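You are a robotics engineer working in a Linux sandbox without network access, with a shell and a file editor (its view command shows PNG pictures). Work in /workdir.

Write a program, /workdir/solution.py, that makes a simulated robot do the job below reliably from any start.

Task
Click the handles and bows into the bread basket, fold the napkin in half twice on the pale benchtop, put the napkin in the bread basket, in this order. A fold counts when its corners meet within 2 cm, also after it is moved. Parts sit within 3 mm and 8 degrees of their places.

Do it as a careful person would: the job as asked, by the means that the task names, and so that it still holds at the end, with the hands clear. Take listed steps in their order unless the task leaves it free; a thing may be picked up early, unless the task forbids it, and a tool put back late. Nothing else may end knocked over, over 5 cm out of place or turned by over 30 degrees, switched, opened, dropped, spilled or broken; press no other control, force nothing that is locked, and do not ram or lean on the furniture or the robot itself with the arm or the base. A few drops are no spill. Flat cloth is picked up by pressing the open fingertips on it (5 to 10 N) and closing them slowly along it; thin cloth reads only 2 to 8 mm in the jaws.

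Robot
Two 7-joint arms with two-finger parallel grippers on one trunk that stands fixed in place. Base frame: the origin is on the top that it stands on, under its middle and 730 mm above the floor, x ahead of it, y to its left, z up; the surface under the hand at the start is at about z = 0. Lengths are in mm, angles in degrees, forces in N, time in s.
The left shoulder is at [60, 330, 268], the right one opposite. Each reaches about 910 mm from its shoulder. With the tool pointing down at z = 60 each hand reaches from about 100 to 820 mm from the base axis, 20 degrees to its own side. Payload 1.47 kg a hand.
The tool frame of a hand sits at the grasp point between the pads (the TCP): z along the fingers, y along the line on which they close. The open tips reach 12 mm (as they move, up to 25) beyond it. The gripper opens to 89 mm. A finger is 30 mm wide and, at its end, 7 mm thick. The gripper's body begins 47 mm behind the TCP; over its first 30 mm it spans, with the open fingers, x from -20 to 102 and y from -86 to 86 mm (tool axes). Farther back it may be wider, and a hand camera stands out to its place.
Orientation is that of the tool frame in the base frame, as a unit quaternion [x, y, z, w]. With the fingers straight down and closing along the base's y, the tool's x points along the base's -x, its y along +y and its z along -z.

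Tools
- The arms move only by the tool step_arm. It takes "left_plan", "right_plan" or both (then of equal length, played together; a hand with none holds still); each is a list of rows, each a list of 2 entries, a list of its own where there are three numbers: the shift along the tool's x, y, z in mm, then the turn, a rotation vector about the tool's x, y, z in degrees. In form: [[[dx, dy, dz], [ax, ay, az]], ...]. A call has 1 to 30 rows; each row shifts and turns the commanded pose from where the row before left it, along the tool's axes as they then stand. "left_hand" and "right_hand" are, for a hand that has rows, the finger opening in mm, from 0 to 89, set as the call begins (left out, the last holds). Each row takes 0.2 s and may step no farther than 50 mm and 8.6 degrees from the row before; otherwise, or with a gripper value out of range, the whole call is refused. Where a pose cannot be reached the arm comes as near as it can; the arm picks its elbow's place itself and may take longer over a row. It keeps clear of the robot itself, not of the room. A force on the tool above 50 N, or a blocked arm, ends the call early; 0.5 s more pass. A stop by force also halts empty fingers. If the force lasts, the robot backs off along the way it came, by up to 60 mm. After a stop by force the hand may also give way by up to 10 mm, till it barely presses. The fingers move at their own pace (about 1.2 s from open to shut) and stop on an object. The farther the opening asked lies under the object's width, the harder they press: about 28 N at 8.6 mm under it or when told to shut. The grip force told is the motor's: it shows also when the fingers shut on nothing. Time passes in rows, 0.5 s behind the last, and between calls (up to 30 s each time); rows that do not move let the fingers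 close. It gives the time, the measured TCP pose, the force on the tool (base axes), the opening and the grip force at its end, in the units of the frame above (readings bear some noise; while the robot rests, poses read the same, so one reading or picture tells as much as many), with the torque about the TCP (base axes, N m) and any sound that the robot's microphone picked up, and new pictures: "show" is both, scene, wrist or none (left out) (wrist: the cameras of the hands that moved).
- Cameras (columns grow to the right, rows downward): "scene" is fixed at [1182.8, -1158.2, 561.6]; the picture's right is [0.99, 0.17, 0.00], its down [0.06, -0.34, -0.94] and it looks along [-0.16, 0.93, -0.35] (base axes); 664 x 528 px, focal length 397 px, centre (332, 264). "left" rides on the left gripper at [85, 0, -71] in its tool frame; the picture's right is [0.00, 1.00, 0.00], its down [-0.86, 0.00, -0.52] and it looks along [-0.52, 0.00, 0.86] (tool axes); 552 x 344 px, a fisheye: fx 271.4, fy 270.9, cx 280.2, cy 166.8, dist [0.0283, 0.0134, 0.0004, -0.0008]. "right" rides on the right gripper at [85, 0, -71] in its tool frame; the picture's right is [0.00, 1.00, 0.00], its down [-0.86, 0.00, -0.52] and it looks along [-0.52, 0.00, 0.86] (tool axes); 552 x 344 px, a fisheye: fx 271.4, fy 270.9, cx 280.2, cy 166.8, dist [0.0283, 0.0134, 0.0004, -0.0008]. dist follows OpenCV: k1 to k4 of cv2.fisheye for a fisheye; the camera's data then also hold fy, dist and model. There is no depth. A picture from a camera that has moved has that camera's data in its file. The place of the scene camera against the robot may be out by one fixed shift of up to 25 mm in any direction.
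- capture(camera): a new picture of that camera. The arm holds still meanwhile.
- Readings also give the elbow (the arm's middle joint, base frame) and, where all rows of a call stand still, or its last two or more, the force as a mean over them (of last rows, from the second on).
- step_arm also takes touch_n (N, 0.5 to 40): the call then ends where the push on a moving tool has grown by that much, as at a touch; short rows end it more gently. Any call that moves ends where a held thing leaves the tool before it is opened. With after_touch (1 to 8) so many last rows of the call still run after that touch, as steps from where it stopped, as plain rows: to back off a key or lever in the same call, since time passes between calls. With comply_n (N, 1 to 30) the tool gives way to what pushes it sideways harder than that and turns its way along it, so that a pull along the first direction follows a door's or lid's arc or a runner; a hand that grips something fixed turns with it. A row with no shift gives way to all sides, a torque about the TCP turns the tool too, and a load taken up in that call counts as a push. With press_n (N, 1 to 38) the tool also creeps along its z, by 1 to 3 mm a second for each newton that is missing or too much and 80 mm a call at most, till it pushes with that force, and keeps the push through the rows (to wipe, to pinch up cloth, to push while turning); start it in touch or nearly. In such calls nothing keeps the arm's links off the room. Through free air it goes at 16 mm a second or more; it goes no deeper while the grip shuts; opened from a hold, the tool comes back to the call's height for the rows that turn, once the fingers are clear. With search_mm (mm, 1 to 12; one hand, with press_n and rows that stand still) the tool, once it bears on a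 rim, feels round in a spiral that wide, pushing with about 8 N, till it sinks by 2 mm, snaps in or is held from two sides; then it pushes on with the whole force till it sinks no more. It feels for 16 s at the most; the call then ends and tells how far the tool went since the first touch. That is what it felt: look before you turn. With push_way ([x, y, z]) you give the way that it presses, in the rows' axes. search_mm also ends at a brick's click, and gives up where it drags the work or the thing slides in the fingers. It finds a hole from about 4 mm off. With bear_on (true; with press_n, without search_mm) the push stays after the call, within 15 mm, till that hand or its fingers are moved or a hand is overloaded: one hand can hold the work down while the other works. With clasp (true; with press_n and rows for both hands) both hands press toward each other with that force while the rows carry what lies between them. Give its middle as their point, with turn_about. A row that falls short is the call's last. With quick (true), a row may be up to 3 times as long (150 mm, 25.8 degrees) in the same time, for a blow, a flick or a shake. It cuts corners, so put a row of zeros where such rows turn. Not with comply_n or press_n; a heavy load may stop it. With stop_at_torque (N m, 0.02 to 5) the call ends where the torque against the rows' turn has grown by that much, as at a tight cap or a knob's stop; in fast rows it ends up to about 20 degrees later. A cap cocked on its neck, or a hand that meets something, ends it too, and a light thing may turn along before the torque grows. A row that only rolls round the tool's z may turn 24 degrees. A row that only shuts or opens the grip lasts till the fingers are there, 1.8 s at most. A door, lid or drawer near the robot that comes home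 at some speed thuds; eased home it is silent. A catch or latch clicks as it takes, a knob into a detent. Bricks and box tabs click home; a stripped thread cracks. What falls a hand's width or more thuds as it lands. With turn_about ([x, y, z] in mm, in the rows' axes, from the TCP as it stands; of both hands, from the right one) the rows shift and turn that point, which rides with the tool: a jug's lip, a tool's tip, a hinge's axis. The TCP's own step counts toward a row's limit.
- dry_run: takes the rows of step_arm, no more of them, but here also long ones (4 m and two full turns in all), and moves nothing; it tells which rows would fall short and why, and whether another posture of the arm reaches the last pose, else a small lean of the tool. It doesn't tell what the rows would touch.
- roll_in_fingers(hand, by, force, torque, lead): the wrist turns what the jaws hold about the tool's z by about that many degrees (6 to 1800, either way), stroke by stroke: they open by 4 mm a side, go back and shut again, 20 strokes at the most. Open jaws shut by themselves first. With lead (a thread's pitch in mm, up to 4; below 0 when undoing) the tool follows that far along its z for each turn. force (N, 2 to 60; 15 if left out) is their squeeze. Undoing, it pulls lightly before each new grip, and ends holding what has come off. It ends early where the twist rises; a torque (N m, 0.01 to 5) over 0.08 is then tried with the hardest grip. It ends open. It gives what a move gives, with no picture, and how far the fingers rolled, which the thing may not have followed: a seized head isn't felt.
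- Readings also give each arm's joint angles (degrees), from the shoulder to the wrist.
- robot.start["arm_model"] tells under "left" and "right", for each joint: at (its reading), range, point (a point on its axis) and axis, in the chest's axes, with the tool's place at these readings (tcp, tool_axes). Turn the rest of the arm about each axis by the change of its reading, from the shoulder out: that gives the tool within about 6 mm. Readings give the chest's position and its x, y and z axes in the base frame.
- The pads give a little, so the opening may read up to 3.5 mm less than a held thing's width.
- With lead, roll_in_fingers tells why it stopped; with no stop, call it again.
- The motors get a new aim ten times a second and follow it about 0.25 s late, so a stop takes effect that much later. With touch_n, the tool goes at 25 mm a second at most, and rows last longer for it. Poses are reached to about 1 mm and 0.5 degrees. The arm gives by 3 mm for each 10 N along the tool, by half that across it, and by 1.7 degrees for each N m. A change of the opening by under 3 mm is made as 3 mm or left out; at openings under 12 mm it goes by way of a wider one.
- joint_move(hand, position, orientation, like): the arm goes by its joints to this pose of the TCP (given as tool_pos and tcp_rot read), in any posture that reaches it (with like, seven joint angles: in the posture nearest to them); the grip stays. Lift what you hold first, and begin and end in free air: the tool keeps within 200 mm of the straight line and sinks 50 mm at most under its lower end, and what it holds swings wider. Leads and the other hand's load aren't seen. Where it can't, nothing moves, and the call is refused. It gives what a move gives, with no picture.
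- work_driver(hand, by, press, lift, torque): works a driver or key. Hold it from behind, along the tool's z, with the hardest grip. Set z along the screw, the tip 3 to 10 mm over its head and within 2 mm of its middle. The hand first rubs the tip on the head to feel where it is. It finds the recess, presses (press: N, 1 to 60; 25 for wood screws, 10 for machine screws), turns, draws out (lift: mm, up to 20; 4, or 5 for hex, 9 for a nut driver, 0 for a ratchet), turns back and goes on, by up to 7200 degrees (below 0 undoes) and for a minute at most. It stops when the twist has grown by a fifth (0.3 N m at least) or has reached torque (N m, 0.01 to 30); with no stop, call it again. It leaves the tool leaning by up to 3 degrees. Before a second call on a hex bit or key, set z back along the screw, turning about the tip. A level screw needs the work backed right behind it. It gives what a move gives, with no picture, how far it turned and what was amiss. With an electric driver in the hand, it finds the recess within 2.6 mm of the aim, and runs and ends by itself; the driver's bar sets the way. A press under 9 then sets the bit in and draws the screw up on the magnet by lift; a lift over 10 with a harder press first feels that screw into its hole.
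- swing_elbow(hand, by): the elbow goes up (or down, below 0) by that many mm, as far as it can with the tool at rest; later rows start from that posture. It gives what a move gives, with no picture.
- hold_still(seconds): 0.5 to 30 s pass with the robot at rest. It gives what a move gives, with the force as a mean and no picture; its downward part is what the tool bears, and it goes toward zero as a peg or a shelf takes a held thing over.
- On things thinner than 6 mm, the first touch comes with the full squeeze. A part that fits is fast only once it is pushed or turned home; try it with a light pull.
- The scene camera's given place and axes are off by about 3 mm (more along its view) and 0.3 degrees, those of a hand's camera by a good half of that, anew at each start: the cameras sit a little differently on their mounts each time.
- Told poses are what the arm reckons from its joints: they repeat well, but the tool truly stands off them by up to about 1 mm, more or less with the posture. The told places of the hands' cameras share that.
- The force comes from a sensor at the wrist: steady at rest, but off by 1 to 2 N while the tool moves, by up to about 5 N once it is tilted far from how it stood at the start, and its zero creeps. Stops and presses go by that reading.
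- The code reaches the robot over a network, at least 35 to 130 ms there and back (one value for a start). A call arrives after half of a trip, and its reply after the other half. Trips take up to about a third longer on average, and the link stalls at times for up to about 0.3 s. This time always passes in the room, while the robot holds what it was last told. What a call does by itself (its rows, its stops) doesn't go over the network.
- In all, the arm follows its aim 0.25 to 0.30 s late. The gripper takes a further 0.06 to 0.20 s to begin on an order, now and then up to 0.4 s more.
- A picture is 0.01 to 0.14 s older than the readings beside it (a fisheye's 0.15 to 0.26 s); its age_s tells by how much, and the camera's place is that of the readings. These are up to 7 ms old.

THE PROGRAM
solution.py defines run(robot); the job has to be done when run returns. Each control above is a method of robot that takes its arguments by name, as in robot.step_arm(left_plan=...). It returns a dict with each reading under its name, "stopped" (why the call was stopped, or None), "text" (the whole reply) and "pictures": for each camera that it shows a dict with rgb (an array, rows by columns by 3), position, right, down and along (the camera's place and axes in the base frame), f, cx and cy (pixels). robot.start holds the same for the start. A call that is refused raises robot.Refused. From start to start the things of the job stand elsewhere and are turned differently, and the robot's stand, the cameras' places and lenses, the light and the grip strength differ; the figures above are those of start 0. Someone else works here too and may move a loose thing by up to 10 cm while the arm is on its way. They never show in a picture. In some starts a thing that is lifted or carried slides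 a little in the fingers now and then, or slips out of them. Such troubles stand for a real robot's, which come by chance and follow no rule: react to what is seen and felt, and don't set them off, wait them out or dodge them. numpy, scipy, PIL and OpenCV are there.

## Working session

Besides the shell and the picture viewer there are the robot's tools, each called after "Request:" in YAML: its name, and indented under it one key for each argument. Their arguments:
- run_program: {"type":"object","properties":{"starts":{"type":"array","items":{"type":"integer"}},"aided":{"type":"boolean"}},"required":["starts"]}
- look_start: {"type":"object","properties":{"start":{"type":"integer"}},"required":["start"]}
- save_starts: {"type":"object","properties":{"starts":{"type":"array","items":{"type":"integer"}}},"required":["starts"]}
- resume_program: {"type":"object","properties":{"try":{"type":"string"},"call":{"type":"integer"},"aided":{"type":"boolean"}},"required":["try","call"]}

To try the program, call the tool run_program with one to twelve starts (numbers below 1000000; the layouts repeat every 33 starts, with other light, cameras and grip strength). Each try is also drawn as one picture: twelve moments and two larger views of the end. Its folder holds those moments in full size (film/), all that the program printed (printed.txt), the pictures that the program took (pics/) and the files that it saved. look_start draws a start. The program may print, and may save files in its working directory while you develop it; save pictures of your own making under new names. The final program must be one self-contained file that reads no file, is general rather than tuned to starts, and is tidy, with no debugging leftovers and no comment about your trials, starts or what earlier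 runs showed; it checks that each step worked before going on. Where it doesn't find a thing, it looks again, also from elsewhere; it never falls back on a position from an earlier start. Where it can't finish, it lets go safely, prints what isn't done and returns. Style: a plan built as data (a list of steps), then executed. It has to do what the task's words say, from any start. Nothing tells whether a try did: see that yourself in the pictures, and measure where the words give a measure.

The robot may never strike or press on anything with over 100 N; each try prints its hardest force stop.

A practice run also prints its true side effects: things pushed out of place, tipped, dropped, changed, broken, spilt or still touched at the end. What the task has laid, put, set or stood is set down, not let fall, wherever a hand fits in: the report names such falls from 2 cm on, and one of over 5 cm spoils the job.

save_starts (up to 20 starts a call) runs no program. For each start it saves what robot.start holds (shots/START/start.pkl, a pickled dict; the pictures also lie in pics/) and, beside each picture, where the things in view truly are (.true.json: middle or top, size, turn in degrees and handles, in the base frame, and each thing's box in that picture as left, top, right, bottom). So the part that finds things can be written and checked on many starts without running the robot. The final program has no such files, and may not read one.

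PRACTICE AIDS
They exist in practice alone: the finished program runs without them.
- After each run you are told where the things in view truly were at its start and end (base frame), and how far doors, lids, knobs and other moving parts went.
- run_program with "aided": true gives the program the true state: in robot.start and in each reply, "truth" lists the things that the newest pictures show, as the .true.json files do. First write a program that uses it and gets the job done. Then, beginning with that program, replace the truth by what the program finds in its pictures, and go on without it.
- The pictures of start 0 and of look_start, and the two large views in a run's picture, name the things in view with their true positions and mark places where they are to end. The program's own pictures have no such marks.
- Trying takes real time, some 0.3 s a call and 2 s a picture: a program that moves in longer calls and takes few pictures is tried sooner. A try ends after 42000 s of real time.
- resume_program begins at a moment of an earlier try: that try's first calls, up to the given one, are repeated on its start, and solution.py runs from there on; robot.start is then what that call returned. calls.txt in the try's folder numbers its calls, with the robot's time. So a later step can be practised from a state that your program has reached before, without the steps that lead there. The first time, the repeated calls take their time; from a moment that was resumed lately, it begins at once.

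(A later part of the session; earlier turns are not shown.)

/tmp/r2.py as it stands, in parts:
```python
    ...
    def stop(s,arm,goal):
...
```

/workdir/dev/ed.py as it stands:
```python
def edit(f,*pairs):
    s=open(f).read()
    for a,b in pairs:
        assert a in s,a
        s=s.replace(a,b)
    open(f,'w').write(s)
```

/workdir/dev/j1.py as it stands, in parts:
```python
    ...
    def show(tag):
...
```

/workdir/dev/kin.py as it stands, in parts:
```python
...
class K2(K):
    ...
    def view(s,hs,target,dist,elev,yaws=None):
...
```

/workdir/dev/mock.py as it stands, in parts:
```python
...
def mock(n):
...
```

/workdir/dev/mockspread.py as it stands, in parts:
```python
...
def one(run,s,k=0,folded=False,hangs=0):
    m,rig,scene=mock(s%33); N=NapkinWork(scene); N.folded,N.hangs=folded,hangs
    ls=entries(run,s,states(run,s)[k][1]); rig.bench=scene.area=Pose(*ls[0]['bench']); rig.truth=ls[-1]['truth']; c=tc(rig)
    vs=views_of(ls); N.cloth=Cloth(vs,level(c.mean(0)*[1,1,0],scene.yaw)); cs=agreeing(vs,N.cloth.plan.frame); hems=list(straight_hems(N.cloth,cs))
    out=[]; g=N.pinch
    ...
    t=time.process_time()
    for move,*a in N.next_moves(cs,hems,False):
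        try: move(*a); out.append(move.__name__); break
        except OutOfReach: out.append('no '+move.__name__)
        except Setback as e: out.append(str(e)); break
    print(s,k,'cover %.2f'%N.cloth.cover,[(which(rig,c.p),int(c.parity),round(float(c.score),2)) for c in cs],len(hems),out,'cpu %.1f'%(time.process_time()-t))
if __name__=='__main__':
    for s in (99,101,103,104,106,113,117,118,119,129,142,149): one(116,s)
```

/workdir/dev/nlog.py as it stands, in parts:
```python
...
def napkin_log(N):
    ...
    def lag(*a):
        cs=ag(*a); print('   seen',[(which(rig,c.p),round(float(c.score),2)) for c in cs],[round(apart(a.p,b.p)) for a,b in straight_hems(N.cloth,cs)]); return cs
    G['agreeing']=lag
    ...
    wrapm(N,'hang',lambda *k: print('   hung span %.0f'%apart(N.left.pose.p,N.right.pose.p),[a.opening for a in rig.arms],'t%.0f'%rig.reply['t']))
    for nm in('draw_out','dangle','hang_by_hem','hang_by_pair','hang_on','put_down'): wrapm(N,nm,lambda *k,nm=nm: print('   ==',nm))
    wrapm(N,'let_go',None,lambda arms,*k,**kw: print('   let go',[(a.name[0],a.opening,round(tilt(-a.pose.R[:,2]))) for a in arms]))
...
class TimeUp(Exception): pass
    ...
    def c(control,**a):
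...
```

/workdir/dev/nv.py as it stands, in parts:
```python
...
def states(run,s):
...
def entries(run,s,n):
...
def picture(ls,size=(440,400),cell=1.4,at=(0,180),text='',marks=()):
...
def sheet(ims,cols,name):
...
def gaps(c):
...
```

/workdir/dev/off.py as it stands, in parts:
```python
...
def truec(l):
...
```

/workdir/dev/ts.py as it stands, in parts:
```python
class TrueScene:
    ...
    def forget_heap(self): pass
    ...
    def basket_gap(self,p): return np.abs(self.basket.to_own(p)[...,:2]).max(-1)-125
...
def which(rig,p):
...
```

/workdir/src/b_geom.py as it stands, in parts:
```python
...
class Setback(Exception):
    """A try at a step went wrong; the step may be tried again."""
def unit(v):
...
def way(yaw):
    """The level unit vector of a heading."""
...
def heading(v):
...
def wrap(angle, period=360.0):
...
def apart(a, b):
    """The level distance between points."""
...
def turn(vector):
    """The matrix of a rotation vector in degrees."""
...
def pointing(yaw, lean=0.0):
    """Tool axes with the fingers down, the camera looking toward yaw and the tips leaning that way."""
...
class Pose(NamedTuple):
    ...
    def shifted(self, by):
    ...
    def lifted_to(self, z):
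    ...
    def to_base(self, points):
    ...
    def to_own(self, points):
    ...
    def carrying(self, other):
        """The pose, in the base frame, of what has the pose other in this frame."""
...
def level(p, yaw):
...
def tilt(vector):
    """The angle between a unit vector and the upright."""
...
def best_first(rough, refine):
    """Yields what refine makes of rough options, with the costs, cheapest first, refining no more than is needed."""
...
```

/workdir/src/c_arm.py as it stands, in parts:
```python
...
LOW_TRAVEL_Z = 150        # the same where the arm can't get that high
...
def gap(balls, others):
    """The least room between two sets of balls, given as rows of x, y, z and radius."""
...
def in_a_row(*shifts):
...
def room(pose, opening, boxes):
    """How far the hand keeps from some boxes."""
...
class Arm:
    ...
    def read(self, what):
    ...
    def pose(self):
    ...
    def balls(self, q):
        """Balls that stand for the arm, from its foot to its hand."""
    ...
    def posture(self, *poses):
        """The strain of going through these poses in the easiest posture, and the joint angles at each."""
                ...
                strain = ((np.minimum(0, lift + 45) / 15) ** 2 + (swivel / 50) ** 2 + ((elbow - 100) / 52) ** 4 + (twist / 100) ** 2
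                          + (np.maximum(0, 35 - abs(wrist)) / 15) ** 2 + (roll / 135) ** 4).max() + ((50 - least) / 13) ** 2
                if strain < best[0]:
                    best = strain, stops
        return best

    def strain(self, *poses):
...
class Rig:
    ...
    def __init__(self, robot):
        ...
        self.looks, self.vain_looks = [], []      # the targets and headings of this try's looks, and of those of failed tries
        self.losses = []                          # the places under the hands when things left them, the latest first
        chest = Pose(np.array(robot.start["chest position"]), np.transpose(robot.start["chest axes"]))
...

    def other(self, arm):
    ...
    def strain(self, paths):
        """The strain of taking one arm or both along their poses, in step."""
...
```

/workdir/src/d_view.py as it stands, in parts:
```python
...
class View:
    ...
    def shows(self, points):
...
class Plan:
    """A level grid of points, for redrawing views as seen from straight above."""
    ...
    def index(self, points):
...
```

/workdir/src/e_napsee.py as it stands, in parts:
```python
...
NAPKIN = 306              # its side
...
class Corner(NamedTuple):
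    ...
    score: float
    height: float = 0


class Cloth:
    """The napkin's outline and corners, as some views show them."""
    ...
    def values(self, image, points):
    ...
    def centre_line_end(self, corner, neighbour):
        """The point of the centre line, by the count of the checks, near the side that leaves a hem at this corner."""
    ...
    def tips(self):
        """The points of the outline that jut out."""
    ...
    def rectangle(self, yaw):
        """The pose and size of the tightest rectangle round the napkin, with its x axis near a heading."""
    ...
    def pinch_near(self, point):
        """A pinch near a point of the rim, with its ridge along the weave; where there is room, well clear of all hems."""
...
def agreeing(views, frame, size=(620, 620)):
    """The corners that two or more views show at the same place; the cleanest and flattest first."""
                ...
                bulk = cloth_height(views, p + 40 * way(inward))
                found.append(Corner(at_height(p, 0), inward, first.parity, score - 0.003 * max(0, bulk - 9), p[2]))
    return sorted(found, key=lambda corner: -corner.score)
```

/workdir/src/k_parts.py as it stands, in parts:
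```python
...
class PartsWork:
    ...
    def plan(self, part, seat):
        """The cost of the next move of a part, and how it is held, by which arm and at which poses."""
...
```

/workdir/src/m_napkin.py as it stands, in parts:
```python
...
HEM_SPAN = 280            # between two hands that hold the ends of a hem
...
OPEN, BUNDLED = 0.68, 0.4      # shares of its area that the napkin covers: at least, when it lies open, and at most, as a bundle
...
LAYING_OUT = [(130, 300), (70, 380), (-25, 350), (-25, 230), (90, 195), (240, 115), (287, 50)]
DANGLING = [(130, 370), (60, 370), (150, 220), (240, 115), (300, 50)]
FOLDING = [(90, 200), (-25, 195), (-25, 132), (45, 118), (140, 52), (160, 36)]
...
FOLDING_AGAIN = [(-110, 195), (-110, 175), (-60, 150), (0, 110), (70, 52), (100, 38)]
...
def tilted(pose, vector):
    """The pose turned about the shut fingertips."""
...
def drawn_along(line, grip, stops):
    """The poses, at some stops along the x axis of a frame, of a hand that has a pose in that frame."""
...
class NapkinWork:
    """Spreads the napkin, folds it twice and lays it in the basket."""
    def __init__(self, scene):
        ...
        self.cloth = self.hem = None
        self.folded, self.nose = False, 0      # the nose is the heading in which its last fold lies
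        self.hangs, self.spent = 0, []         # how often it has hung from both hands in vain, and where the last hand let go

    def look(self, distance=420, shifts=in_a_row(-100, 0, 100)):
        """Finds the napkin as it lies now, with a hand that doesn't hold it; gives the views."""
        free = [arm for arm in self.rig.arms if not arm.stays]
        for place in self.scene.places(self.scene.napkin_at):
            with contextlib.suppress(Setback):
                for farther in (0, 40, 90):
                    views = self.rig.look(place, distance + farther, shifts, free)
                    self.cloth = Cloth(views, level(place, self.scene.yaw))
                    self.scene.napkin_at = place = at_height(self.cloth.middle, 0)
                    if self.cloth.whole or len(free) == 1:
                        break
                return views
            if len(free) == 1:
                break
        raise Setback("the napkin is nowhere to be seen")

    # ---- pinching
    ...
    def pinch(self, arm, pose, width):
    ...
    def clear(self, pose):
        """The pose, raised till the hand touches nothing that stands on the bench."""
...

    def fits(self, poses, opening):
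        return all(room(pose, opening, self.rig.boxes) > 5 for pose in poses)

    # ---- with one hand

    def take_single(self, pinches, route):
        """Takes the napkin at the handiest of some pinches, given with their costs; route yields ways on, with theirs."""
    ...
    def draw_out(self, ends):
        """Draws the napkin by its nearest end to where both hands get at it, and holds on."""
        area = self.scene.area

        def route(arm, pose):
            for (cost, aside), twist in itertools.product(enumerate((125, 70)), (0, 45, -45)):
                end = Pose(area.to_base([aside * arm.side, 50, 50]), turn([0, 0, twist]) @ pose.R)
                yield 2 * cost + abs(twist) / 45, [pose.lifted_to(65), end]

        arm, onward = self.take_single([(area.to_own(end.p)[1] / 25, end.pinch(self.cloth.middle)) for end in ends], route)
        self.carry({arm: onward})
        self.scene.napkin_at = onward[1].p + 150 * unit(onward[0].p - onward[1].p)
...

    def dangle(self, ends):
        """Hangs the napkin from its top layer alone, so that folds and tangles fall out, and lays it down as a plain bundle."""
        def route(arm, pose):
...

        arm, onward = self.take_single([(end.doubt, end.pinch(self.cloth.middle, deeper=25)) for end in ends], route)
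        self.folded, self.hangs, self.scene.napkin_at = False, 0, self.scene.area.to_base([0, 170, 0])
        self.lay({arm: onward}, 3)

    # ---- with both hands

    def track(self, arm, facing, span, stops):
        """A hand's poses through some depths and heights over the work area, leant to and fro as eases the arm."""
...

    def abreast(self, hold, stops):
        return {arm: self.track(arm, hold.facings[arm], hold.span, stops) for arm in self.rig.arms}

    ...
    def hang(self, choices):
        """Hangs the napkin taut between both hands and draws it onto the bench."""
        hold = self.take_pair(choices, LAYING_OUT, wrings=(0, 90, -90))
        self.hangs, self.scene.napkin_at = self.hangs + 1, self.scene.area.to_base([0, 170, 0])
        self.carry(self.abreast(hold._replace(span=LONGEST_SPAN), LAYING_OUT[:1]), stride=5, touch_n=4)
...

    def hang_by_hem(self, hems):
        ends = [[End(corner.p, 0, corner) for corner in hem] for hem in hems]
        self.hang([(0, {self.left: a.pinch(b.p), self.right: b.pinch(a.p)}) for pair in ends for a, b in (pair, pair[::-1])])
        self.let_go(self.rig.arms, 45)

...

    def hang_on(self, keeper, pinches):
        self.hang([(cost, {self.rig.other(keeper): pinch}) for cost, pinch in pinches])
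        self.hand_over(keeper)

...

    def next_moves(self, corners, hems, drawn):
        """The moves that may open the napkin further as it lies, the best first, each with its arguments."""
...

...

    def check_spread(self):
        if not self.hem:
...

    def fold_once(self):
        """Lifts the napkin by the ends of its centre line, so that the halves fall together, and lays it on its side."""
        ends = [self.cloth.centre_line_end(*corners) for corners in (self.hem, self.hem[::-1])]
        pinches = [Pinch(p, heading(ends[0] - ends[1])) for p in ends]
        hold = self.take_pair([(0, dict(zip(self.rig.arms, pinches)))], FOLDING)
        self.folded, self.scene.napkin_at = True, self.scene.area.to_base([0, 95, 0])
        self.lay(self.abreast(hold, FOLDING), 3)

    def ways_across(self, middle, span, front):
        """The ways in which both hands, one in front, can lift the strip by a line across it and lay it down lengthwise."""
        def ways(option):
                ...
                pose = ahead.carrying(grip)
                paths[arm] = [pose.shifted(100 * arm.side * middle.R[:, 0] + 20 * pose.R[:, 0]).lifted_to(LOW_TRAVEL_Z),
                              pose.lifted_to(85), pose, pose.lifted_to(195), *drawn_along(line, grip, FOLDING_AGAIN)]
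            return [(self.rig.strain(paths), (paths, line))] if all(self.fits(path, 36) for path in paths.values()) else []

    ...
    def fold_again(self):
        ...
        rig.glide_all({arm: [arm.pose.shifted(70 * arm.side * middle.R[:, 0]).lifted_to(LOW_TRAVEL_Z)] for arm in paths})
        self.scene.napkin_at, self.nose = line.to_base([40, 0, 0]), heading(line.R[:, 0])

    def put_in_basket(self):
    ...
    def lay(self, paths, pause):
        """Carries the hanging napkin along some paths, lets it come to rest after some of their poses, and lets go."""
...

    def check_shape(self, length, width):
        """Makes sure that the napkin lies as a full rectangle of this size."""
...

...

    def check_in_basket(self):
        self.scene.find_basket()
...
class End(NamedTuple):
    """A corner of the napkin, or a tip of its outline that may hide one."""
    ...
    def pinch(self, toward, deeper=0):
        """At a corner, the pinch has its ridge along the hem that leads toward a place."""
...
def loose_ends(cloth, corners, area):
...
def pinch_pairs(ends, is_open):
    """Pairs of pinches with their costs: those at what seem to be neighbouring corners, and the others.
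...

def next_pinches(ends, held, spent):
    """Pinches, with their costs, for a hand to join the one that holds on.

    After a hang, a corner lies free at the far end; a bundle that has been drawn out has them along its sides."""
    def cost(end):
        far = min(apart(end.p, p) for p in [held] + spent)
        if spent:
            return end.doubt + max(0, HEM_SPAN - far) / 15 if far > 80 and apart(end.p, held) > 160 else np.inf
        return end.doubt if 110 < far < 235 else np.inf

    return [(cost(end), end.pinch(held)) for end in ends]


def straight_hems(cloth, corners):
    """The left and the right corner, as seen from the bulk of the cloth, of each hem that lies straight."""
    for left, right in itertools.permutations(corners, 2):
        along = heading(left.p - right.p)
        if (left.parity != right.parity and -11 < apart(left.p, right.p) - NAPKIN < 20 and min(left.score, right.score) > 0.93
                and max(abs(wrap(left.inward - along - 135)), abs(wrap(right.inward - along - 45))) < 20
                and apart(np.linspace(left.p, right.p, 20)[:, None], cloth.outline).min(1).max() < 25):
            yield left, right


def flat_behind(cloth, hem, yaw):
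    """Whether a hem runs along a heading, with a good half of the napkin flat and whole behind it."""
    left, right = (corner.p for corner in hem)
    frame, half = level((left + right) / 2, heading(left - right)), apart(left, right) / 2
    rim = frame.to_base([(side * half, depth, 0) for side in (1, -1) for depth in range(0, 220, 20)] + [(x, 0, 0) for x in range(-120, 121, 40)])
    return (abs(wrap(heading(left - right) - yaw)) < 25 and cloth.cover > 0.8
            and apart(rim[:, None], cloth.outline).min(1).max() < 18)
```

```bash
cd /workdir && cp src/m_napkin.py dev/old_napkin7.py && python3 - <<'E'
exec(open('/workdir/dev/ed.py').read())
edit('/workdir/src/e_napsee.py',('''    height: float = 0
''',''),(', p[2]))','))'))
f='/workdir/src/m_napkin.py'
edit(f,
('DANGLING = [(130, 370), (60, 370), (150, 220), (240, 115), (300, 50)]','DANGLING = [(130, 370), (70, 370), (200, 340), (280, 200), (300, 50)]'),
('''        self.folded, self.nose = False, 0      # the nose is the heading in which its last fold lies
        self.hangs, self.spent = 0, []         # how often it has hung from both hands in vain, and where the last hand let go
''','''        self.nose = self.loose = None          # once it is folded: the headings of its last fold and of its loose corners
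        self.made, self.hangs = [], 0          # the moves toward opening it, and how often it has hung from both hands in vain
        self.spent = []                        # where the last hand let go while the other held on

    @property
    def free_arms(self):
        return [arm for arm in self.rig.arms if not arm.stays]

    @property
    def keeper(self):
        return next((arm for arm in self.rig.arms if arm.stays), None)
'''),
('''        free = [arm for arm in self.rig.arms if not arm.stays]
        for place''','''        for place'''),
('distance + farther, shifts, free)','distance + farther, shifts, self.free_arms)'),
('if self.cloth.whole or len(free) == 1:','if self.cloth.whole or self.keeper:'),
('''            if len(free) == 1:
                break
        raise Setback("the napkin is nowhere to be seen")
''','''            if self.keeper:
                break
        raise Setback("the napkin is nowhere to be seen")

    def find_corners(self):
        """Looks at the napkin, and once more at each tip in front that fewer than two views show."""
        views, area = self.look(), self.scene.area
        if self.keeper and self.cloth.cover > OPEN:
            return []
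        for tip in self.cloth.tips():
            patch = Plan(level(tip, 0), (40, 40), 10).points
            if area.to_own(tip)[1] < area.to_own(self.cloth.middle)[1] and sum(view.shows(patch) for view in views) < 2:
                with contextlib.suppress(Setback):
                    views += self.rig.look(tip, 330, in_a_row(-60, 60), self.free_arms)
        self.cloth = Cloth(views, self.cloth.plan.frame)
        return agreeing(views, self.cloth.plan.frame)
'''),
('''        """Draws the napkin by its nearest end to where both hands get at it, and holds on."""
        area = self.scene.area

        def route(arm, pose):
            for (cost, aside), twist in itertools.product(enumerate((125, 70)), (0, 45, -45)):
                end = Pose(area.to_base([aside * arm.side, 50, 50]), turn([0, 0, twist]) @ pose.R)
                yield 2 * cost + abs(twist) / 45, [pose.lifted_to(65), end]

        arm, onward = self.take_single([(area.to_own(end.p)[1] / 25, end.pinch(self.cloth.middle)) for end in ends], route)
''','''        """Draws a bundle by its nearest end to where both hands get at it, no part of it past the bench's edge, and holds on."""
        area = self.scene.area
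        front = area.to_own(self.cloth.outline)[:, 1].min()

        def route(arm, pose):
            depth = max(50, area.to_own(pose.p)[1] - front + 25)
            for (cost, aside), twist in itertools.product(enumerate((125, 70)), (0, 45, -45)):
                end = Pose(area.to_base([aside * arm.side, depth, 50]), turn([0, 0, twist]) @ pose.R)
                yield 2 * cost + abs(twist) / 45, [pose.lifted_to(65), end]

        pinches = [(area.to_own(end.p)[1] / 25 + end.doubt / 3, end.pinch(self.cloth.middle)) for end in ends]
        arm, onward = self.take_single(pinches, route)
'''),
('''    def dangle(self, ends):
''','''    def draw_aside(self):
        """Draws the open napkin by a front corner, away from what keeps a hand off the other one."""
        def goal(p):
            return self.scene.area.to_base([130 * np.sign(self.scene.area.to_own(p)[0]), 55, 45])

        pinches = [(-apart(pinch.p, goal(pinch.p)) / 5, pinch) for pinch in hem_pinches(self.hem)]
        arm, onward = self.take_single([(cost, pinch) for cost, pinch in pinches if cost < -3],
                                       lambda arm, pose: [(0, [pose.lifted_to(45), Pose(goal(pose.p), pose.R)])])
        self.lay({arm: onward}, 1)

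    def dangle(self, ends):
'''),
('''        arm, onward = self.take_single([(end.doubt, end.pinch(self.cloth.middle, deeper=25)) for end in ends], route)
        self.folded, self.hangs, self.scene.napkin_at = False, 0, self.scene.area.to_base([0, 170, 0])
''','''        def cost(end):
            return end.doubt if self.loose is None else abs(wrap(heading(end.p - self.cloth.middle) - self.loose)) / 10

        pinches = [(cost(end), end.pinch(self.cloth.middle, deeper=25)) for end in ends]
        arm, onward = self.take_single(pinches + [(15, self.cloth.pinch_near(self.cloth.middle))], route)
        self.loose, self.hangs, self.scene.napkin_at = None, 0, self.scene.area.to_base([0, 170, 0])
'''),
('''    def hang_by_hem(self, hems):
        ends = [[End(corner.p, 0, corner) for corner in hem] for hem in hems]
        self.hang([(0, {self.left: a.pinch(b.p), self.right: b.pinch(a.p)}) for pair in ends for a, b in (pair, pair[::-1])])
''','''    def hang_by_hem(self):
        self.hang([(0, dict(zip(self.rig.arms, hem_pinches(self.hem))))])
'''),
('''    def hang_on(self, keeper, pinches):
        self.hang(''','''    def hang_on(self, pinches):
        keeper = self.keeper
        self.hang('''),
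('''        self.folded, self.scene.napkin_at = True, self.scene.area.to_base([0, 95, 0])
''','''        self.loose, self.scene.napkin_at = self.scene.yaw - 90, self.scene.area.to_base([0, 95, 0])
'''),
('''        ends = [self.cloth.centre_line_end(''','''        self.made = []
        ends = [self.cloth.centre_line_end('''),
('''        self.scene.napkin_at, self.nose = line.to_base([40, 0, 0]), heading(line.R[:, 0])
''','''        self.scene.napkin_at, self.nose = line.to_base([20, 0, 0]), heading(line.R[:, 0])
        self.loose = heading(-line.R[:, 0] - np.sign(line.R[:, 1] @ middle.R[:, 1]) * line.R[:, 1])
'''),
('''        self.lay({arm: onward}, 3)
        self.scene.napkin_at = line.p
''','''        self.scene.napkin_at, self.loose = line.p, self.loose + heading(line.R[:, 0]) - self.nose
        self.lay({arm: onward}, 3)
'''))
s=open(f).read()
a=s.index('    def next_moves'); b=s.index('    def check_spread')
s=s[:a]+'''    def next_moves(self, corners):
        """The moves that may open the napkin further as it lies, the best first, each with its arguments."""
        cover, ends = self.cloth.cover, loose_ends(self.cloth, corners, self.scene.area)
        is_open, drawn = cover > OPEN, self.draw_out in self.made[-2:]
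        stuck = self.hangs >= (9 if self.hem else 5 if is_open else 3 if cover > BUNDLED else 1)
        if self.keeper:
            return [(self.hang_on, [] if is_open or stuck else next_pinches(ends, self.keeper.pose.p, self.spent)), (self.put_down,)]
        neighbours, others = pinch_pairs(ends, is_open)
        if stuck or (self.loose is not None and not is_open):
            moves = []
        elif is_open:
            moves = [(self.hang_by_hem,), (self.draw_aside,)] if self.hem else []
            moves += [(self.hang_by_pair, neighbours)]
        elif drawn:
            moves = [(self.hang_by_pair, neighbours + others)]
        else:
            moves = [(self.hang_by_pair, neighbours), (self.draw_out, ends), (self.hang_by_pair, others)]
        return moves + [(self.dangle, ends)]

    def spread(self):
        """Hangs the napkin from corner after corner, till it has hung from a straight hem and shows the opposite one straight."""
        self.scene.forget_heap()
        for _ in range(12):
            corners = self.find_corners()
            self.hem = front_hem(self.cloth, corners, self.scene.yaw) if self.cloth.cover > OPEN else None
            times = 1 if self.hem and is_neat(self.hem) else 3
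            if self.hem and flat_behind(self.cloth, self.hem) and self.made[-times:] == times * [self.hang_by_hem]:
                return
            for move, *arguments in self.next_moves(corners):
                with contextlib.suppress(OutOfReach):
                    move(*arguments)
                    self.made.append(move)
                    break
            else:
                break
        self.hem = None

'''+s[b:]
a=s.index('def next_pinches'); 
s=s[:a]+'''def next_pinches(ends, held, spent):
    """Pinches, with their costs, for a hand to join the one that holds on.

    After a hang, a corner lies free at the far end; a bundle that has been drawn out has them along its sides."""
    def cost(end):
        far = min(apart(end.p, p) for p in [held] + spent)
        if spent:
            return end.doubt + max(0, HEM_SPAN - far) / 15 if far > 80 and apart(end.p, held) > 160 else np.inf
        return end.doubt + 15 * (far > 235) if far > 110 else np.inf

    return [(cost(end), end.pinch(held)) for end in ends]


def front_hem(cloth, corners, yaw):
    """The left and the right corner, as seen from the bulk of the cloth, of the hem in front, if that lies straight."""
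    for left, right in itertools.permutations(corners, 2):
        along = heading(left.p - right.p)
        if (left.parity != right.parity and abs(apart(left.p, right.p) - NAPKIN) < 24 and min(left.score, right.score) > 0.92
                and max(abs(wrap(left.inward - along - 135)), abs(wrap(right.inward - along - 45)), abs(wrap(along - yaw)) / 2) < 20
                and apart(np.linspace(left.p, right.p, 20)[:, None], cloth.outline).min(1).max() < 25):
            return left, right
    return None


def hem_pinches(hem):
    return [End(corner.p, 0, corner).pinch(other.p) for corner, other in (hem, hem[::-1])]


def is_neat(hem):
    """Whether neither corner of a hem curls up."""
    return apart(hem[0].p, hem[1].p) > NAPKIN - 3 and min(corner.score for corner in hem) > 0.95


def flat_behind(cloth, hem):
    """Whether a good half of the napkin lies flat and whole behind a hem."""
    left, right = (corner.p for corner in hem)
    frame, half = level((left + right) / 2, heading(left - right)), apart(left, right) / 2
    rim = frame.to_base([(side * half, depth, 0) for side in (1, -1) for depth in range(0, 220, 20)] + [(x, 0, 0) for x in range(-120, 121, 40)])
    return cloth.cover > 0.8 and half > NAPKIN / 2 - 6 and apart(rim[:, None], cloth.outline).min(1).max() < 18

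'''
open(f,'w').write(s)
edit(f,('''        self.hangs, self.scene.napkin_at = self.hangs + 1, self.scene.area.to_base([0, 170, 0])''','''        self.loose, self.hangs, self.scene.napkin_at = None, self.hangs + 1, self.scene.area.to_base([0, 170, 0])'''))
E
cat dev/mock.py; cat dev/mocknap.py
```

```text
exec(open('/workdir/dev/off.py').read()); exec(open('/workdir/dev/dbg.py').read()); exec(open('/workdir/dev/ts.py').read())
import json,copy
class Mock:
    class Refused(Exception): pass
    def __init__(self,n):
        self.start=pickle.load(open(f'/workdir/shots/{n}/start.pkl','rb'))
        self.T=[];
        for f in sorted(glob.glob(f'/workdir/shots/{n}/**/*.true.json',recursive=True)):
            for t in json.load(open(f))['things']:
                if not any(t['name']==o['name'] and t.get('centre',t.get('top'))==o.get('centre',o.get('top')) for o in self.T): self.T.append(t)
        self.s={k:v for k,v in self.start.items() if k!='pictures'}; self.rig=None; self.grip=2.0; self.calls=0
    def setq(self,arm,q):
        P=arm.chain(q)[0]; self.s[arm.name+'_joint angles']=np.degrees(q).tolist()
    def setp(self,arm,P):
        self.s[arm.name+'_tool_pos']=P.p.tolist(); self.s[arm.name+'_tcp_rot']=Rotation.from_matrix(P.R).as_quat().tolist()
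    def out(self): self.s['stopped']=None; self.s['text']=''; self.calls+=1; return dict(self.s)
    def step_arm(self,**a):
        if a.get('touch_n') and 'left_plan' in a and 'right_plan' in a:
            n=max(0,int((283-apart(*[x.pose.p for x in self.rig.arms]))/10)); a={**a,'left_plan':a['left_plan'][:min(n,2)],'right_plan':a['right_plan'][:min(n,2)]}
        for arm in self.rig.arms:
            P=arm.pose; q=arm.joints
            for sh,sp in a.get(arm.name+'_plan',[]):
                P=Pose(P.to_base(sh),P.R@turn(sp)); q2=arm.solve(P,q)
                if q2 is None: print('   MOCK unreachable',arm.name,self.rig.bench.to_own(P.p).round())
                else: q=q2
            self.setp(arm,P); self.setq(arm,q)
            if arm.name+'_hand' in a: self.s[arm.name+'_opening']=max(a[arm.name+'_hand'],self.grip)
        self.s['t']+=0.5+0.2*max(len(a.get(n+'_plan',[])) for n in('left','right'))
        return self.out()
    def joint_move(self,hand,position,orientation,like):
        arm=[a for a in self.rig.arms if a.name==hand][0]
        self.setp(arm,Pose(np.array(position),Rotation.from_quat(orientation).as_matrix())); self.setq(arm,np.radians(like)); self.s['t']+=2.5; return self.out()
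    def dry_run(self,**a): return {'text':''}
    def hold_still(self,**a): return self.out()
def mock(n):
    m=Mock(n); rig=Rig(m); m.rig=rig; rig.bench=true_bench(m.T); rig.see=lambda arm:None
    return m,rig,TrueScene(rig,m.T)
import sys,time
exec(open('/workdir/dev/mock.py').read())
class Fake:
    def __init__(s,pose,size): s.pose,s.size=pose,np.array(size,float)
    def rectangle(s,yaw):
        k=round(wrap(yaw-heading(s.pose.R[:,0]))/90); return level(s.pose.p,heading(s.pose.R[:,0])+90*k),(s.size[::-1] if k%2 else s.size)
    def halfway(s,p,yaw): q=s.pose.to_own(p); return s.pose.to_base([0,q[1],0])
    def centre_line_end(s,a,b): return a.p+22*unit(b.p-a.p)+153*s.pose.R[:,1]
def stage(name,f,m):
    t=time.process_time(); t0=m.s['t']
    try: f(); r='ok'
    except Setback as e: r='SETBACK '+str(e)
    print(f'  {name:8s} {r} cpu {time.process_time()-t:.1f} sim {m.s["t"]-t0:.0f}',end='')
for n in map(int,sys.argv[1:]):
    m,rig,scene=mock(n); B=rig.bench; N=NapkinWork(scene); print('layout',n)
    sq=B.carrying(level([0,160,0],0)); N.cloth=Fake(sq,(306,306))
    cs=[Corner(sq.to_base([x,-153,0]),0,0,1) for x in(153,-153)]
    N.hem=tuple(cs); 
    stage('fold1',N.fold_once,m); print()
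    N.cloth=Fake(B.carrying(level([8,98,0],0)),(316,160))
    wa=N.ways_across; N.last=[]
    def lw(mid,span,front):
        r=wa(mid,span,front); N.last.append((front.name,[(int(B.to_own(l.p)[0]),round(wrap(heading(l.R[:,0])-scene.yaw))) for p,l in r[:4]])); return r
    N.ways_across=lw
    stage('fold2',N.fold_again,m); print(N.last)
    N.cloth=Fake(level(scene.napkin_at,N.nose),(160,160))
    N.look=lambda *a:None
    stage('basket',N.put_in_basket,m); print([a.name for a in rig.arms if not a.parked],B.to_own(N.cloth.pose.p).round())
```

```bash
cd /workdir && grep -H -A1 "landed" runs/11[4-8]_*/log.txt | grep "area 0\.[4-6]" | sed 's/runs.//; s/_start/ /; s/.log.txt- *NAP//' | cut -c1-150; cat > /tmp/s6.py <<'E'
exec(open('/workdir/dev/nv.py').read())
ims=[]
for run,s in[(116,101),(116,104),(116,106),(116,142),(116,149),(118,146),(118,162)]:
    for t,n,a in states(run,s):
        ls=entries(run,s,n); c=truec(ls[-1])
        if c is not None and 0.42<a<0.62 and sorted(gaps(c))[1]<90:
            ims.append(picture(ls,size=(380,240),cell=1.2,at=(0,110),text=f'{s} {sorted(gaps(c))[:2]}')); break
sheet(ims,4,'sq')
E
python3 /tmp/s6.py
```

```text
(no output)
```

View /workdir/v/sq.png

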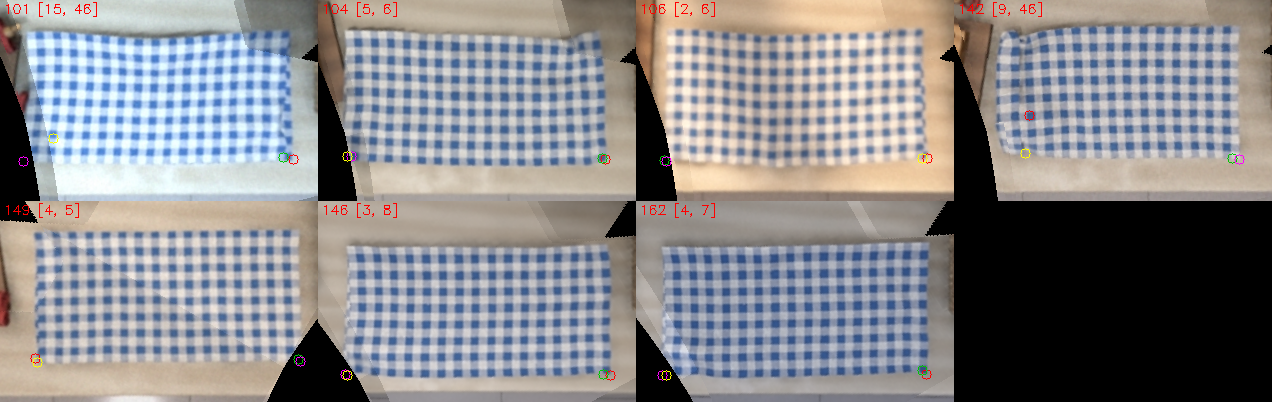

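```bash
cd /workdir && python3 - <<'E'
exec(open('/workdir/dev/ed.py').read())
f='/workdir/src/m_napkin.py'
s=open(f).read()
a=s.index('    def track('); b=s.index('    def abreast')
s=s[:a]+'''    def eased(self, arm, pose, axis):
        """The pose, leant about an axis as far as eases the arm; upright where the fingertips are near the bench."""
        leant = {lean: tilted(pose, lean * axis) for lean in (range(-45, 46, 15) if pose.p[2] > 40 else [0])}
        return next(best_first([(2 + (lean / 28) ** 2, lean) for lean in leant],
                               lambda lean: [(min(arm.strain(leant[lean]), 1e3) - 2, leant[lean])]))[1]

    def track(self, arm, facing, span, stops):
        """A hand's poses through some depths and heights over the work area."""
        area = self.scene.area
        poses = [area.carrying(Pose(np.array([arm.side * span / 2, depth, z]), pointing(facing))) for depth, z in stops]
        return [self.clear(self.eased(arm, pose, area.R[:, 0])) for pose in poses]

'''+s[b:]
a=s.index('    def check_shape'); b=s.index('    def check_in_basket')
s=s[:a]+'''    def check_shape(self, length):
        """Makes sure that the napkin lies as a full rectangle: a layer out of line enlarges it or leaves a notch at the loose corners."""
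        self.look(330, in_a_row(-60, 60))
        frame, size = self.cloth.rectangle(self.scene.yaw)
        corners = frame.to_base([(x * size[0] / 2, y * size[1] / 2, 0) for x in (-1, 1) for y in (-1, 1)])
        notch = max(apart(p, self.cloth.outline).min() for p in corners if unit(p - frame.p) @ way(self.loose) > 0.3)
        shares = size / [length, NAPKIN / 2]
        if shares.min() < 0.96 or shares.max() > 1.085 or notch > 8 or self.cloth.area < 0.88 * size.prod():
            raise Setback(f"the layers do not lie in line: the napkin measures {size.round()}, with a notch of {notch:.0f}")

    def check_strip(self):
        self.check_shape(NAPKIN)

    def check_square(self):
        self.check_shape(NAPKIN / 2)

'''+s[b:]
open(f,'w').write(s)
edit(f,
('''                paths[arm] = [pose.shifted(100 * arm.side * middle.R[:, 0] + 20 * pose.R[:, 0]).lifted_to(LOW_TRAVEL_Z),
                              pose.lifted_to(85), pose, pose.lifted_to(195), *drawn_along(line, grip, FOLDING_AGAIN)]
''','''                aloft = [pose.lifted_to(195), *drawn_along(line, grip, FOLDING_AGAIN)]
                paths[arm] = [pose.shifted(100 * arm.side * middle.R[:, 0] + 20 * pose.R[:, 0]).lifted_to(LOW_TRAVEL_Z), pose.lifted_to(85), pose,
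                              *(stop if arm.strain(stop) < 8 else self.eased(arm, stop, stop.R[:, 0]) for stop in aloft)]
'''),
('''    def fits(self, poses, opening):
        return all(room(pose, opening, self.rig.boxes) > 5 for pose in poses)
''','''    def fits(self, poses, opening):
        """Whether the hand touches nothing in these poses but the bench or the basket's floor."""
        poses = [pose.lifted_to(max(pose.p[2], 35)) if self.scene.basket_gap(pose.p) < 0 else pose for pose in poses]
        return all(room(pose, opening, self.rig.boxes) > 5 for pose in poses)
'''))
E
cat > /tmp/f2.py <<'E'
import sys,time
exec(open('/workdir/dev/mock.py').read())
for n in map(int,sys.argv[1:]):
    m,rig,scene=mock(n); B=rig.bench; N=NapkinWork(scene); print('layout',n,[B.to_own(a.base)[:2].round() for a in rig.arms])
    for u,v in((-14,92),(14,104)):
        for front in rig.arms:
            t=time.process_time(); w=N.ways_across(B.carrying(level([u,v,0],0)),136,front)
            def g(p): return min(map(gap,*[[a.balls(q) for q in a.posture(*p[a])[1]] for a in rig.arms]))
            print('  ',u,v,front.name[0],[f"{B.to_own(l.p)[0]-u:.0f}/{wrap(heading(l.R[:,0])-scene.yaw):.0f} s{rig.strain(p):.0f} g{g(p):.0f} l{max(tilt(-x.R[:,2]) for y in p.values() for x in y):.0f}" for p,l in w[:3]],len(w),'%.0fs'%(time.process_time()-t))
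E
(python3 /tmp/f2.py 0 14 17 > /tmp/o1 & python3 /tmp/f2.py 4 18 20 >/tmp/o2; wait; cat /tmp/o1 /tmp/o2) | sed "s/'//g"
```

```text
layout 0 [array([561., 145.]), array([ 94., 611.])]
   -14 92 l [-0/-155 s3 g26 l0, -0/25 s3 g26 l0, -45/0 s4 g26 l15] 6 1s
   -14 92 r [] 0 1s
   14 104 l [-0/0 s4 g25 l0, -45/0 s3 g26 l15, -0/-155 s3 g26 l0] 6 1s
   14 104 r [] 0 1s
layout 14 [array([550., 410.]), array([-110.,  410.])]
   -14 92 l [] 0 2s
   -14 92 r [45/-180 s3 g5 l0, -0/-180 s5 g2 l0, -0/155 s5 g6 l0] 6 1s
   14 104 l [-45/0 s6 g26 l30, -0/0 s7 g26 l15, -0/25 s7 g26 l15] 5 2s
   14 104 r [-0/-180 s4 g4 l0, 45/-180 s3 g6 l0, -0/155 s5 g8 l0] 6 1s
layout 17 [array([100., 460.]), array([-560.,  460.])]
   -14 92 l [-45/0 s3 g5 l0, -0/0 s4 g4 l0, -0/-155 s4 g7 l0] 6 1s
   -14 92 r [-0/-180 s5 g26 l30, 45/-180 s5 g26 l45, -45/-180 s6 g26 l15] 5 2s
   14 104 l [-45/0 s3 g4 l0, -45/-180 s3 g2 l15, 45/-180 s4 g-1 l30] 6 1s
   14 104 r [] 0 2s
layout 4 [array([450., 510.]), array([-210.,  510.])]
   -14 92 l [-0/0 s5 g21 l30, -45/0 s4 g24 l30, 45/-180 s4 g17 l0] 6 1s
   -14 92 r [-0/-180 s3 g6 l0, 45/-180 s2 g8 l0, -45/-180 s3 g5 l0] 6 1s
   14 104 l [-0/0 s3 g20 l15, 45/-180 s3 g16 l0, -45/0 s3 g23 l30] 6 1s
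   14 104 r [-0/-180 s3 g7 l0, -0/0 s3 g6 l0, 45/-180 s2 g9 l0] 6 1s
layout 18 [array([500., 460.]), array([-160.,  460.])]
   -14 92 l [-0/0 s5 g25 l30, -45/0 s6 g25 l30, 45/-180 s6 g23 l0] 6 1s
   -14 92 r [-0/-180 s3 g5 l0, 45/-180 s3 g6 l0, -0/-25 s3 g8 l0] 6 1s
   14 104 l [-0/0 s5 g26 l15, -45/0 s4 g25 l30, 45/-180 s5 g22 l0] 6 1s
   14 104 r [-0/-180 s3 g5 l0, 45/-180 s3 g8 l0, -45/-180 s3 g4 l0] 6 1s
layout 20 [array([400., 460.]), array([-260.,  460.])]
   -14 92 l [-0/0 s4 g20 l0, -0/-180 s4 g19 l0, 45/-180 s3 g16 l0] 6 1s
   -14 92 r [-0/-180 s2 g9 l0, -0/0 s3 g8 l0, 45/-180 s2 g12 l0] 6 1s
   14 104 l [0/0 s3 g19 l0, 0/-180 s4 g18 l0, 45/-180 s3 g14 l0] 6 1s
   14 104 r [0/-180 s2 g11 l0, 0/0 s3 g10 l0, 45/-180 s2 g14 l0] 6 1s
```

```bash
cd /workdir && cat > /tmp/f3.py <<'E'
import sys,time
exec(open('/workdir/dev/mock.py').read())
for n in map(int,sys.argv[1:]):
    m,rig,scene=mock(n); B=rig.bench; N=NapkinWork(scene); print('layout',n)
    for front in rig.arms:
      for v in (96,110,125):
        row=[]
        for u in (-15,0,15):
            mid=B.carrying(level([u,v,0],0)); P={}
            for arm in rig.arms:
                side=-1 if arm is front else 1
                pose=mid.carrying(Pose(np.array([0,side*68,24]),pointing(-90*side))); P[arm]=[pose.lifted_to(85),pose,pose.lifted_to(195)]
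            st=[[round(min(a.strain(p),99)) for p in P[a]] for a in (front,rig.other(front))]
            sh=[a.posture(*P[a][:2])[1] for a in rig.arms]
            g=min(gap(rig.arms[0].balls(a),rig.arms[1].balls(b)) for a,b in zip(*sh)) if all(s is not None for s in sh) else -99
            row.append(f'{st} g{g:.0f}'.replace(' ',''))
        print('  ',front.name[0],v,*row)
E
(python3 /tmp/f3.py 14 > /tmp/o1 & python3 /tmp/f3.py 17 >/tmp/o2; wait; cat /tmp/o1 /tmp/o2) | sed "s/'//g"; python3 - <<'E'
exec(open('/workdir/dev/mock.py').read())
for n in (14,30,17,19,22,29):
    m,rig,scene=mock(n); print(n,[rig.bench.to_own(a.base)[:2].round() for a in rig.arms],end='; ')
E
```

```text
layout 14
   l 96 [[0,0,1],[5,4,3]]g-55 [[0,0,0],[4,4,3]]g-59 [[0,0,0],[4,4,3]]g-63
   l 110 [[0,0,1],[5,4,4]]g-74 [[0,0,0],[5,4,3]]g-60 [[0,0,0],[5,4,3]]g-64
   l 125 [[0,0,0],[6,4,4]]g-53 [[0,0,0],[5,4,3]]g26 [[0,0,0],[5,4,3]]g-71
   r 96 [[0,1,0],[1,1,1]]g7 [[0,1,0],[1,1,1]]g8 [[0,1,0],[1,1,1]]g8
   r 110 [[1,1,0],[0,0,1]]g7 [[1,1,0],[0,0,0]]g8 [[1,1,0],[0,0,0]]g9
   r 125 [[1,1,0],[0,0,3]]g7 [[1,1,0],[0,0,1]]g8 [[1,1,0],[0,0,0]]g9
layout 17
   l 96 [[0,0,0],[1,1,1]]g7 [[0,0,0],[1,1,1]]g6 [[0,0,0],[1,1,1]]g6
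   l 110 [[0,0,0],[1,1,1]]g7 [[0,1,0],[1,1,1]]g6 [[0,1,0],[1,1,1]]g6
   l 125 [[0,1,0],[1,1,1]]g7 [[0,1,0],[1,1,1]]g7 [[0,1,0],[1,1,1]]g6
   r 96 [[1,0,2],[4,5,3]]g25 [[1,1,99],[4,5,3]]g26 [[99,2,99],[4,5,3]]g-99
   r 110 [[0,0,1],[4,5,3]]g25 [[1,1,99],[4,3,3]]g-56 [[1,1,99],[4,3,3]]g-52
   r 125 [[0,0,1],[4,3,3]]g-60 [[0,0,1],[4,3,3]]g-55 [[1,1,99],[4,3,3]]g-52
14 [array([550., 410.]), array([-110.,  410.])]; 30 [array([550., 410.]), array([-110.,  410.])]; 17 [array([100., 460.]), array([-560.,  460.])]; 19 [array([100., 460.]), array([-560.,  460.])]; 22 [array([100., 460.]), array([-560.,  460.])]; 29 [array([100., 460.]), array([-560.,  460.])]; 
```

```bash
cd /workdir && python3 - <<'E'
exec(open('/workdir/dev/ed.py').read())
edit('/workdir/src/c_arm.py',
('''((50 - least) / 13) ** 2
''','''((50 - least) / 13) ** 2
                strain += self.rig.flip_cost * (wrist[0] < 0)
'''),
('''        self.losses = []                          # the places''','''        self.flip_cost = 0                        # of turning a wrist over, which takes room from the other hand
        self.losses = []                          # the places'''))
edit('/workdir/src/m_napkin.py',
('''        self.scene.forget_heap()
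''','''        self.scene.forget_heap()
        self.rig.flip_cost = 6
'''))
edit('/tmp/f2.py',('N=NapkinWork(scene);','N=NapkinWork(scene); rig.flip_cost=6;'))
edit('/workdir/dev/mocknap.py',('N=NapkinWork(scene);','N=NapkinWork(scene); rig.flip_cost=6;'))
s=open('/workdir/dev/mockspread.py').read()
s=s.replace("N.folded,N.hangs=folded,hangs","N.loose,N.hangs=(scene.yaw-90 if folded else None),hangs; rig.flip_cost=6").replace("hems=list(straight_hems(N.cloth,cs))","N.hem=front_hem(N.cloth,cs,scene.yaw) if N.cloth.cover>OPEN else None").replace("N.next_moves(cs,hems,False)","N.next_moves(cs)").replace("len(hems)","N.hem and (round(apart(N.hem[0].p,N.hem[1].p)),is_neat(N.hem),flat_behind(N.cloth,N.hem))")
s=s.replace("    for s in (99,101,103,104,106,113,117,118,119,129,142,149): one(116,s)","    for a in eval(sys.argv[1]): one(*a)")
s=s.replace("[(which(rig,c.p),int(c.parity),round(float(c.score),2)) for c in cs]","' '.join(f'{which(rig,c.p)}/{c.score:.2f}' for c in cs)")
open('/workdir/dev/mockspread.py','w').write(s)
edit('/workdir/dev/nlog.py',("[round(apart(a.p,b.p)) for a,b in straight_hems(N.cloth,cs)]","(h:=front_hem(N.cloth,cs,N.scene.yaw)) and (round(apart(h[0].p,h[1].p)),bool(is_neat(h)),bool(flat_behind(N.cloth,h)))"),("('draw_out','dangle',","('draw_out','draw_aside','dangle',"))
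E
(python3 /tmp/f2.py 14 17 > /tmp/o1; python3 dev/mocknap.py 0 4 14 17 18 20 >>/tmp/o1 2>&1) & python3 dev/mockspread.py "[(118,146,0),(118,146,3),(118,162,3),(118,121,5),(118,136,0),(118,131,0),(118,131,2),(118,136,11),(118,146,13),(118,146,8,True),(118,162,8,True),(118,121,7)]" >/tmp/o2 2>&1; wait; cat /tmp/o1 /tmp/o2 | sed "s/'//g; s/np.\(True\|False\)_/\1/g" | cut -c1-200
```

```text
layout 14 [array([550., 410.]), array([-110.,  410.])]
   -14 92 l [] 0 2s
   -14 92 r [45/-180 s3 g5 l0, -0/-180 s5 g2 l0, -0/155 s5 g6 l0] 6 1s
   14 104 l [-45/0 s6 g26 l30, -0/0 s7 g26 l15, -0/25 s7 g26 l15] 6 2s
   14 104 r [-0/-180 s4 g4 l0, 45/-180 s3 g6 l0, -0/155 s5 g8 l0] 6 1s
layout 17 [array([100., 460.]), array([-560.,  460.])]
   -14 92 l [-45/0 s3 g5 l0, -0/0 s4 g4 l0, -0/-155 s4 g7 l0] 6 1s
   -14 92 r [-0/-180 s5 g26 l30, 45/-180 s5 g26 l45, -45/-180 s6 g26 l15] 6 2s
   14 104 l [-45/0 s3 g4 l0, -45/-180 s3 g2 l15, 45/-180 s4 g-1 l30] 6 1s
   14 104 r [] 0 2s
layout 0
  fold1    ok cpu 0.2 sim 39
  fold2    ok cpu 0.8 sim 37[(left, [(8, 0), (-36, 0), (8, -155), (8, 25)])]
  basket   ok cpu 0.1 sim 28[right] [28. 98.  0.]
layout 4
  fold1    ok cpu 0.2 sim 39
  fold2    ok cpu 0.9 sim 37[(left, [(7, 0), (52, -180), (-37, 0), (7, 25)])]
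  basket   ok cpu 0.1 sim 28[right] [28. 98.  0.]
layout 14
  fold1    ok cpu 0.3 sim 39
  fold2    ok cpu 1.6 sim 37[(left, [(7, 0), (-36, 0), (7, 25), (52, -180)])]
  basket   ok cpu 0.1 sim 28[right] [28. 98.  0.]
layout 17
  fold1    ok cpu 0.2 sim 39
  fold2    ok cpu 0.9 sim 37[(left, [(-37, 0), (53, -180), (7, 25), (7, -155)])]
  basket   ok cpu 0.1 sim 29[left] [-17.  98.   0.]
layout 18
  fold1    ok cpu 0.2 sim 39
  fold2    ok cpu 1.1 sim 37[(left, [(7, 0), (-37, 0), (52, -180), (7, 25)])]
  basket   ok cpu 0.1 sim 28[right] [28. 98.  0.]
layout 20
  fold1    ok cpu 0.2 sim 39
  fold2    ok cpu 0.7 sim 37[(left, [(8, 0), (8, -180), (53, -180), (8, 25)])]
  basket   ok cpu 0.1 sim 28[right] [28. 98.  0.]
146 0 cover 0.32 c2:1/0.98 c0:1/0.93 c3:4/0.87 None [no hang_by_pair, r c0:29, draw_out] cpu 0.9
146 3 cover 0.79 c2:0/0.97 c1:2/0.93 None [no hang_by_pair, r c2:64, dangle] cpu 2.2
162 3 cover 0.83 c1:2/0.98 c2:1/0.98 c3:37/0.92 (303, True, True) [no hang_by_hem, r c2:31, draw_aside] cpu 0.1
121 5 cover 0.87 c2:4/0.97 c1:4/0.96 c0:66/0.95 c3:21/0.91 (309, True, True) [no hang_by_hem, r c2:27, draw_aside] cpu 0.1
136 0 cover 0.25 c2:2/0.99 c2:113/0.93 c0:2/0.90 c0:59/0.83 None [no hang_by_pair, l c0:27, draw_out] cpu 0.2
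131 0 cover 0.28 c2:3/0.98 c0:3/0.91 c1:38/0.87 None [r c2:28, l c1:27, hang_by_pair] cpu 2.2
131 2 cover 0.30 c2:1/0.98 c2:91/0.92 None [no hang_by_pair, l c2:69, draw_out] cpu 0.2
136 11 cover 0.89 c1:3/0.97 c3:28/0.95 c0:43/0.95 c2:7/0.95 None [l c3:11, r c0:20, hang_by_pair] cpu 0.5
146 13 cover 0.97 c2:20/0.97 c1:2/0.95 c0:3/0.94 (304, False, True) [l c0:27, r c1:32, hang_by_hem] cpu 0.5
146 8 cover 0.53 c1:156/0.98 c0:1/0.98 c2:154/0.97 c2:0/0.95 None [l c1:60, dangle] cpu 2.4
162 8 cover 0.28 c0:0/0.93 c1:138/0.91 None [r c3:106, dangle] cpu 2.5
121 7 cover 0.81 c2:39/0.98 c1:7/0.98 c0:48/0.95 c3:34/0.90 None [l c1:23, r c0:35, hang_by_pair] cpu 0.4
```

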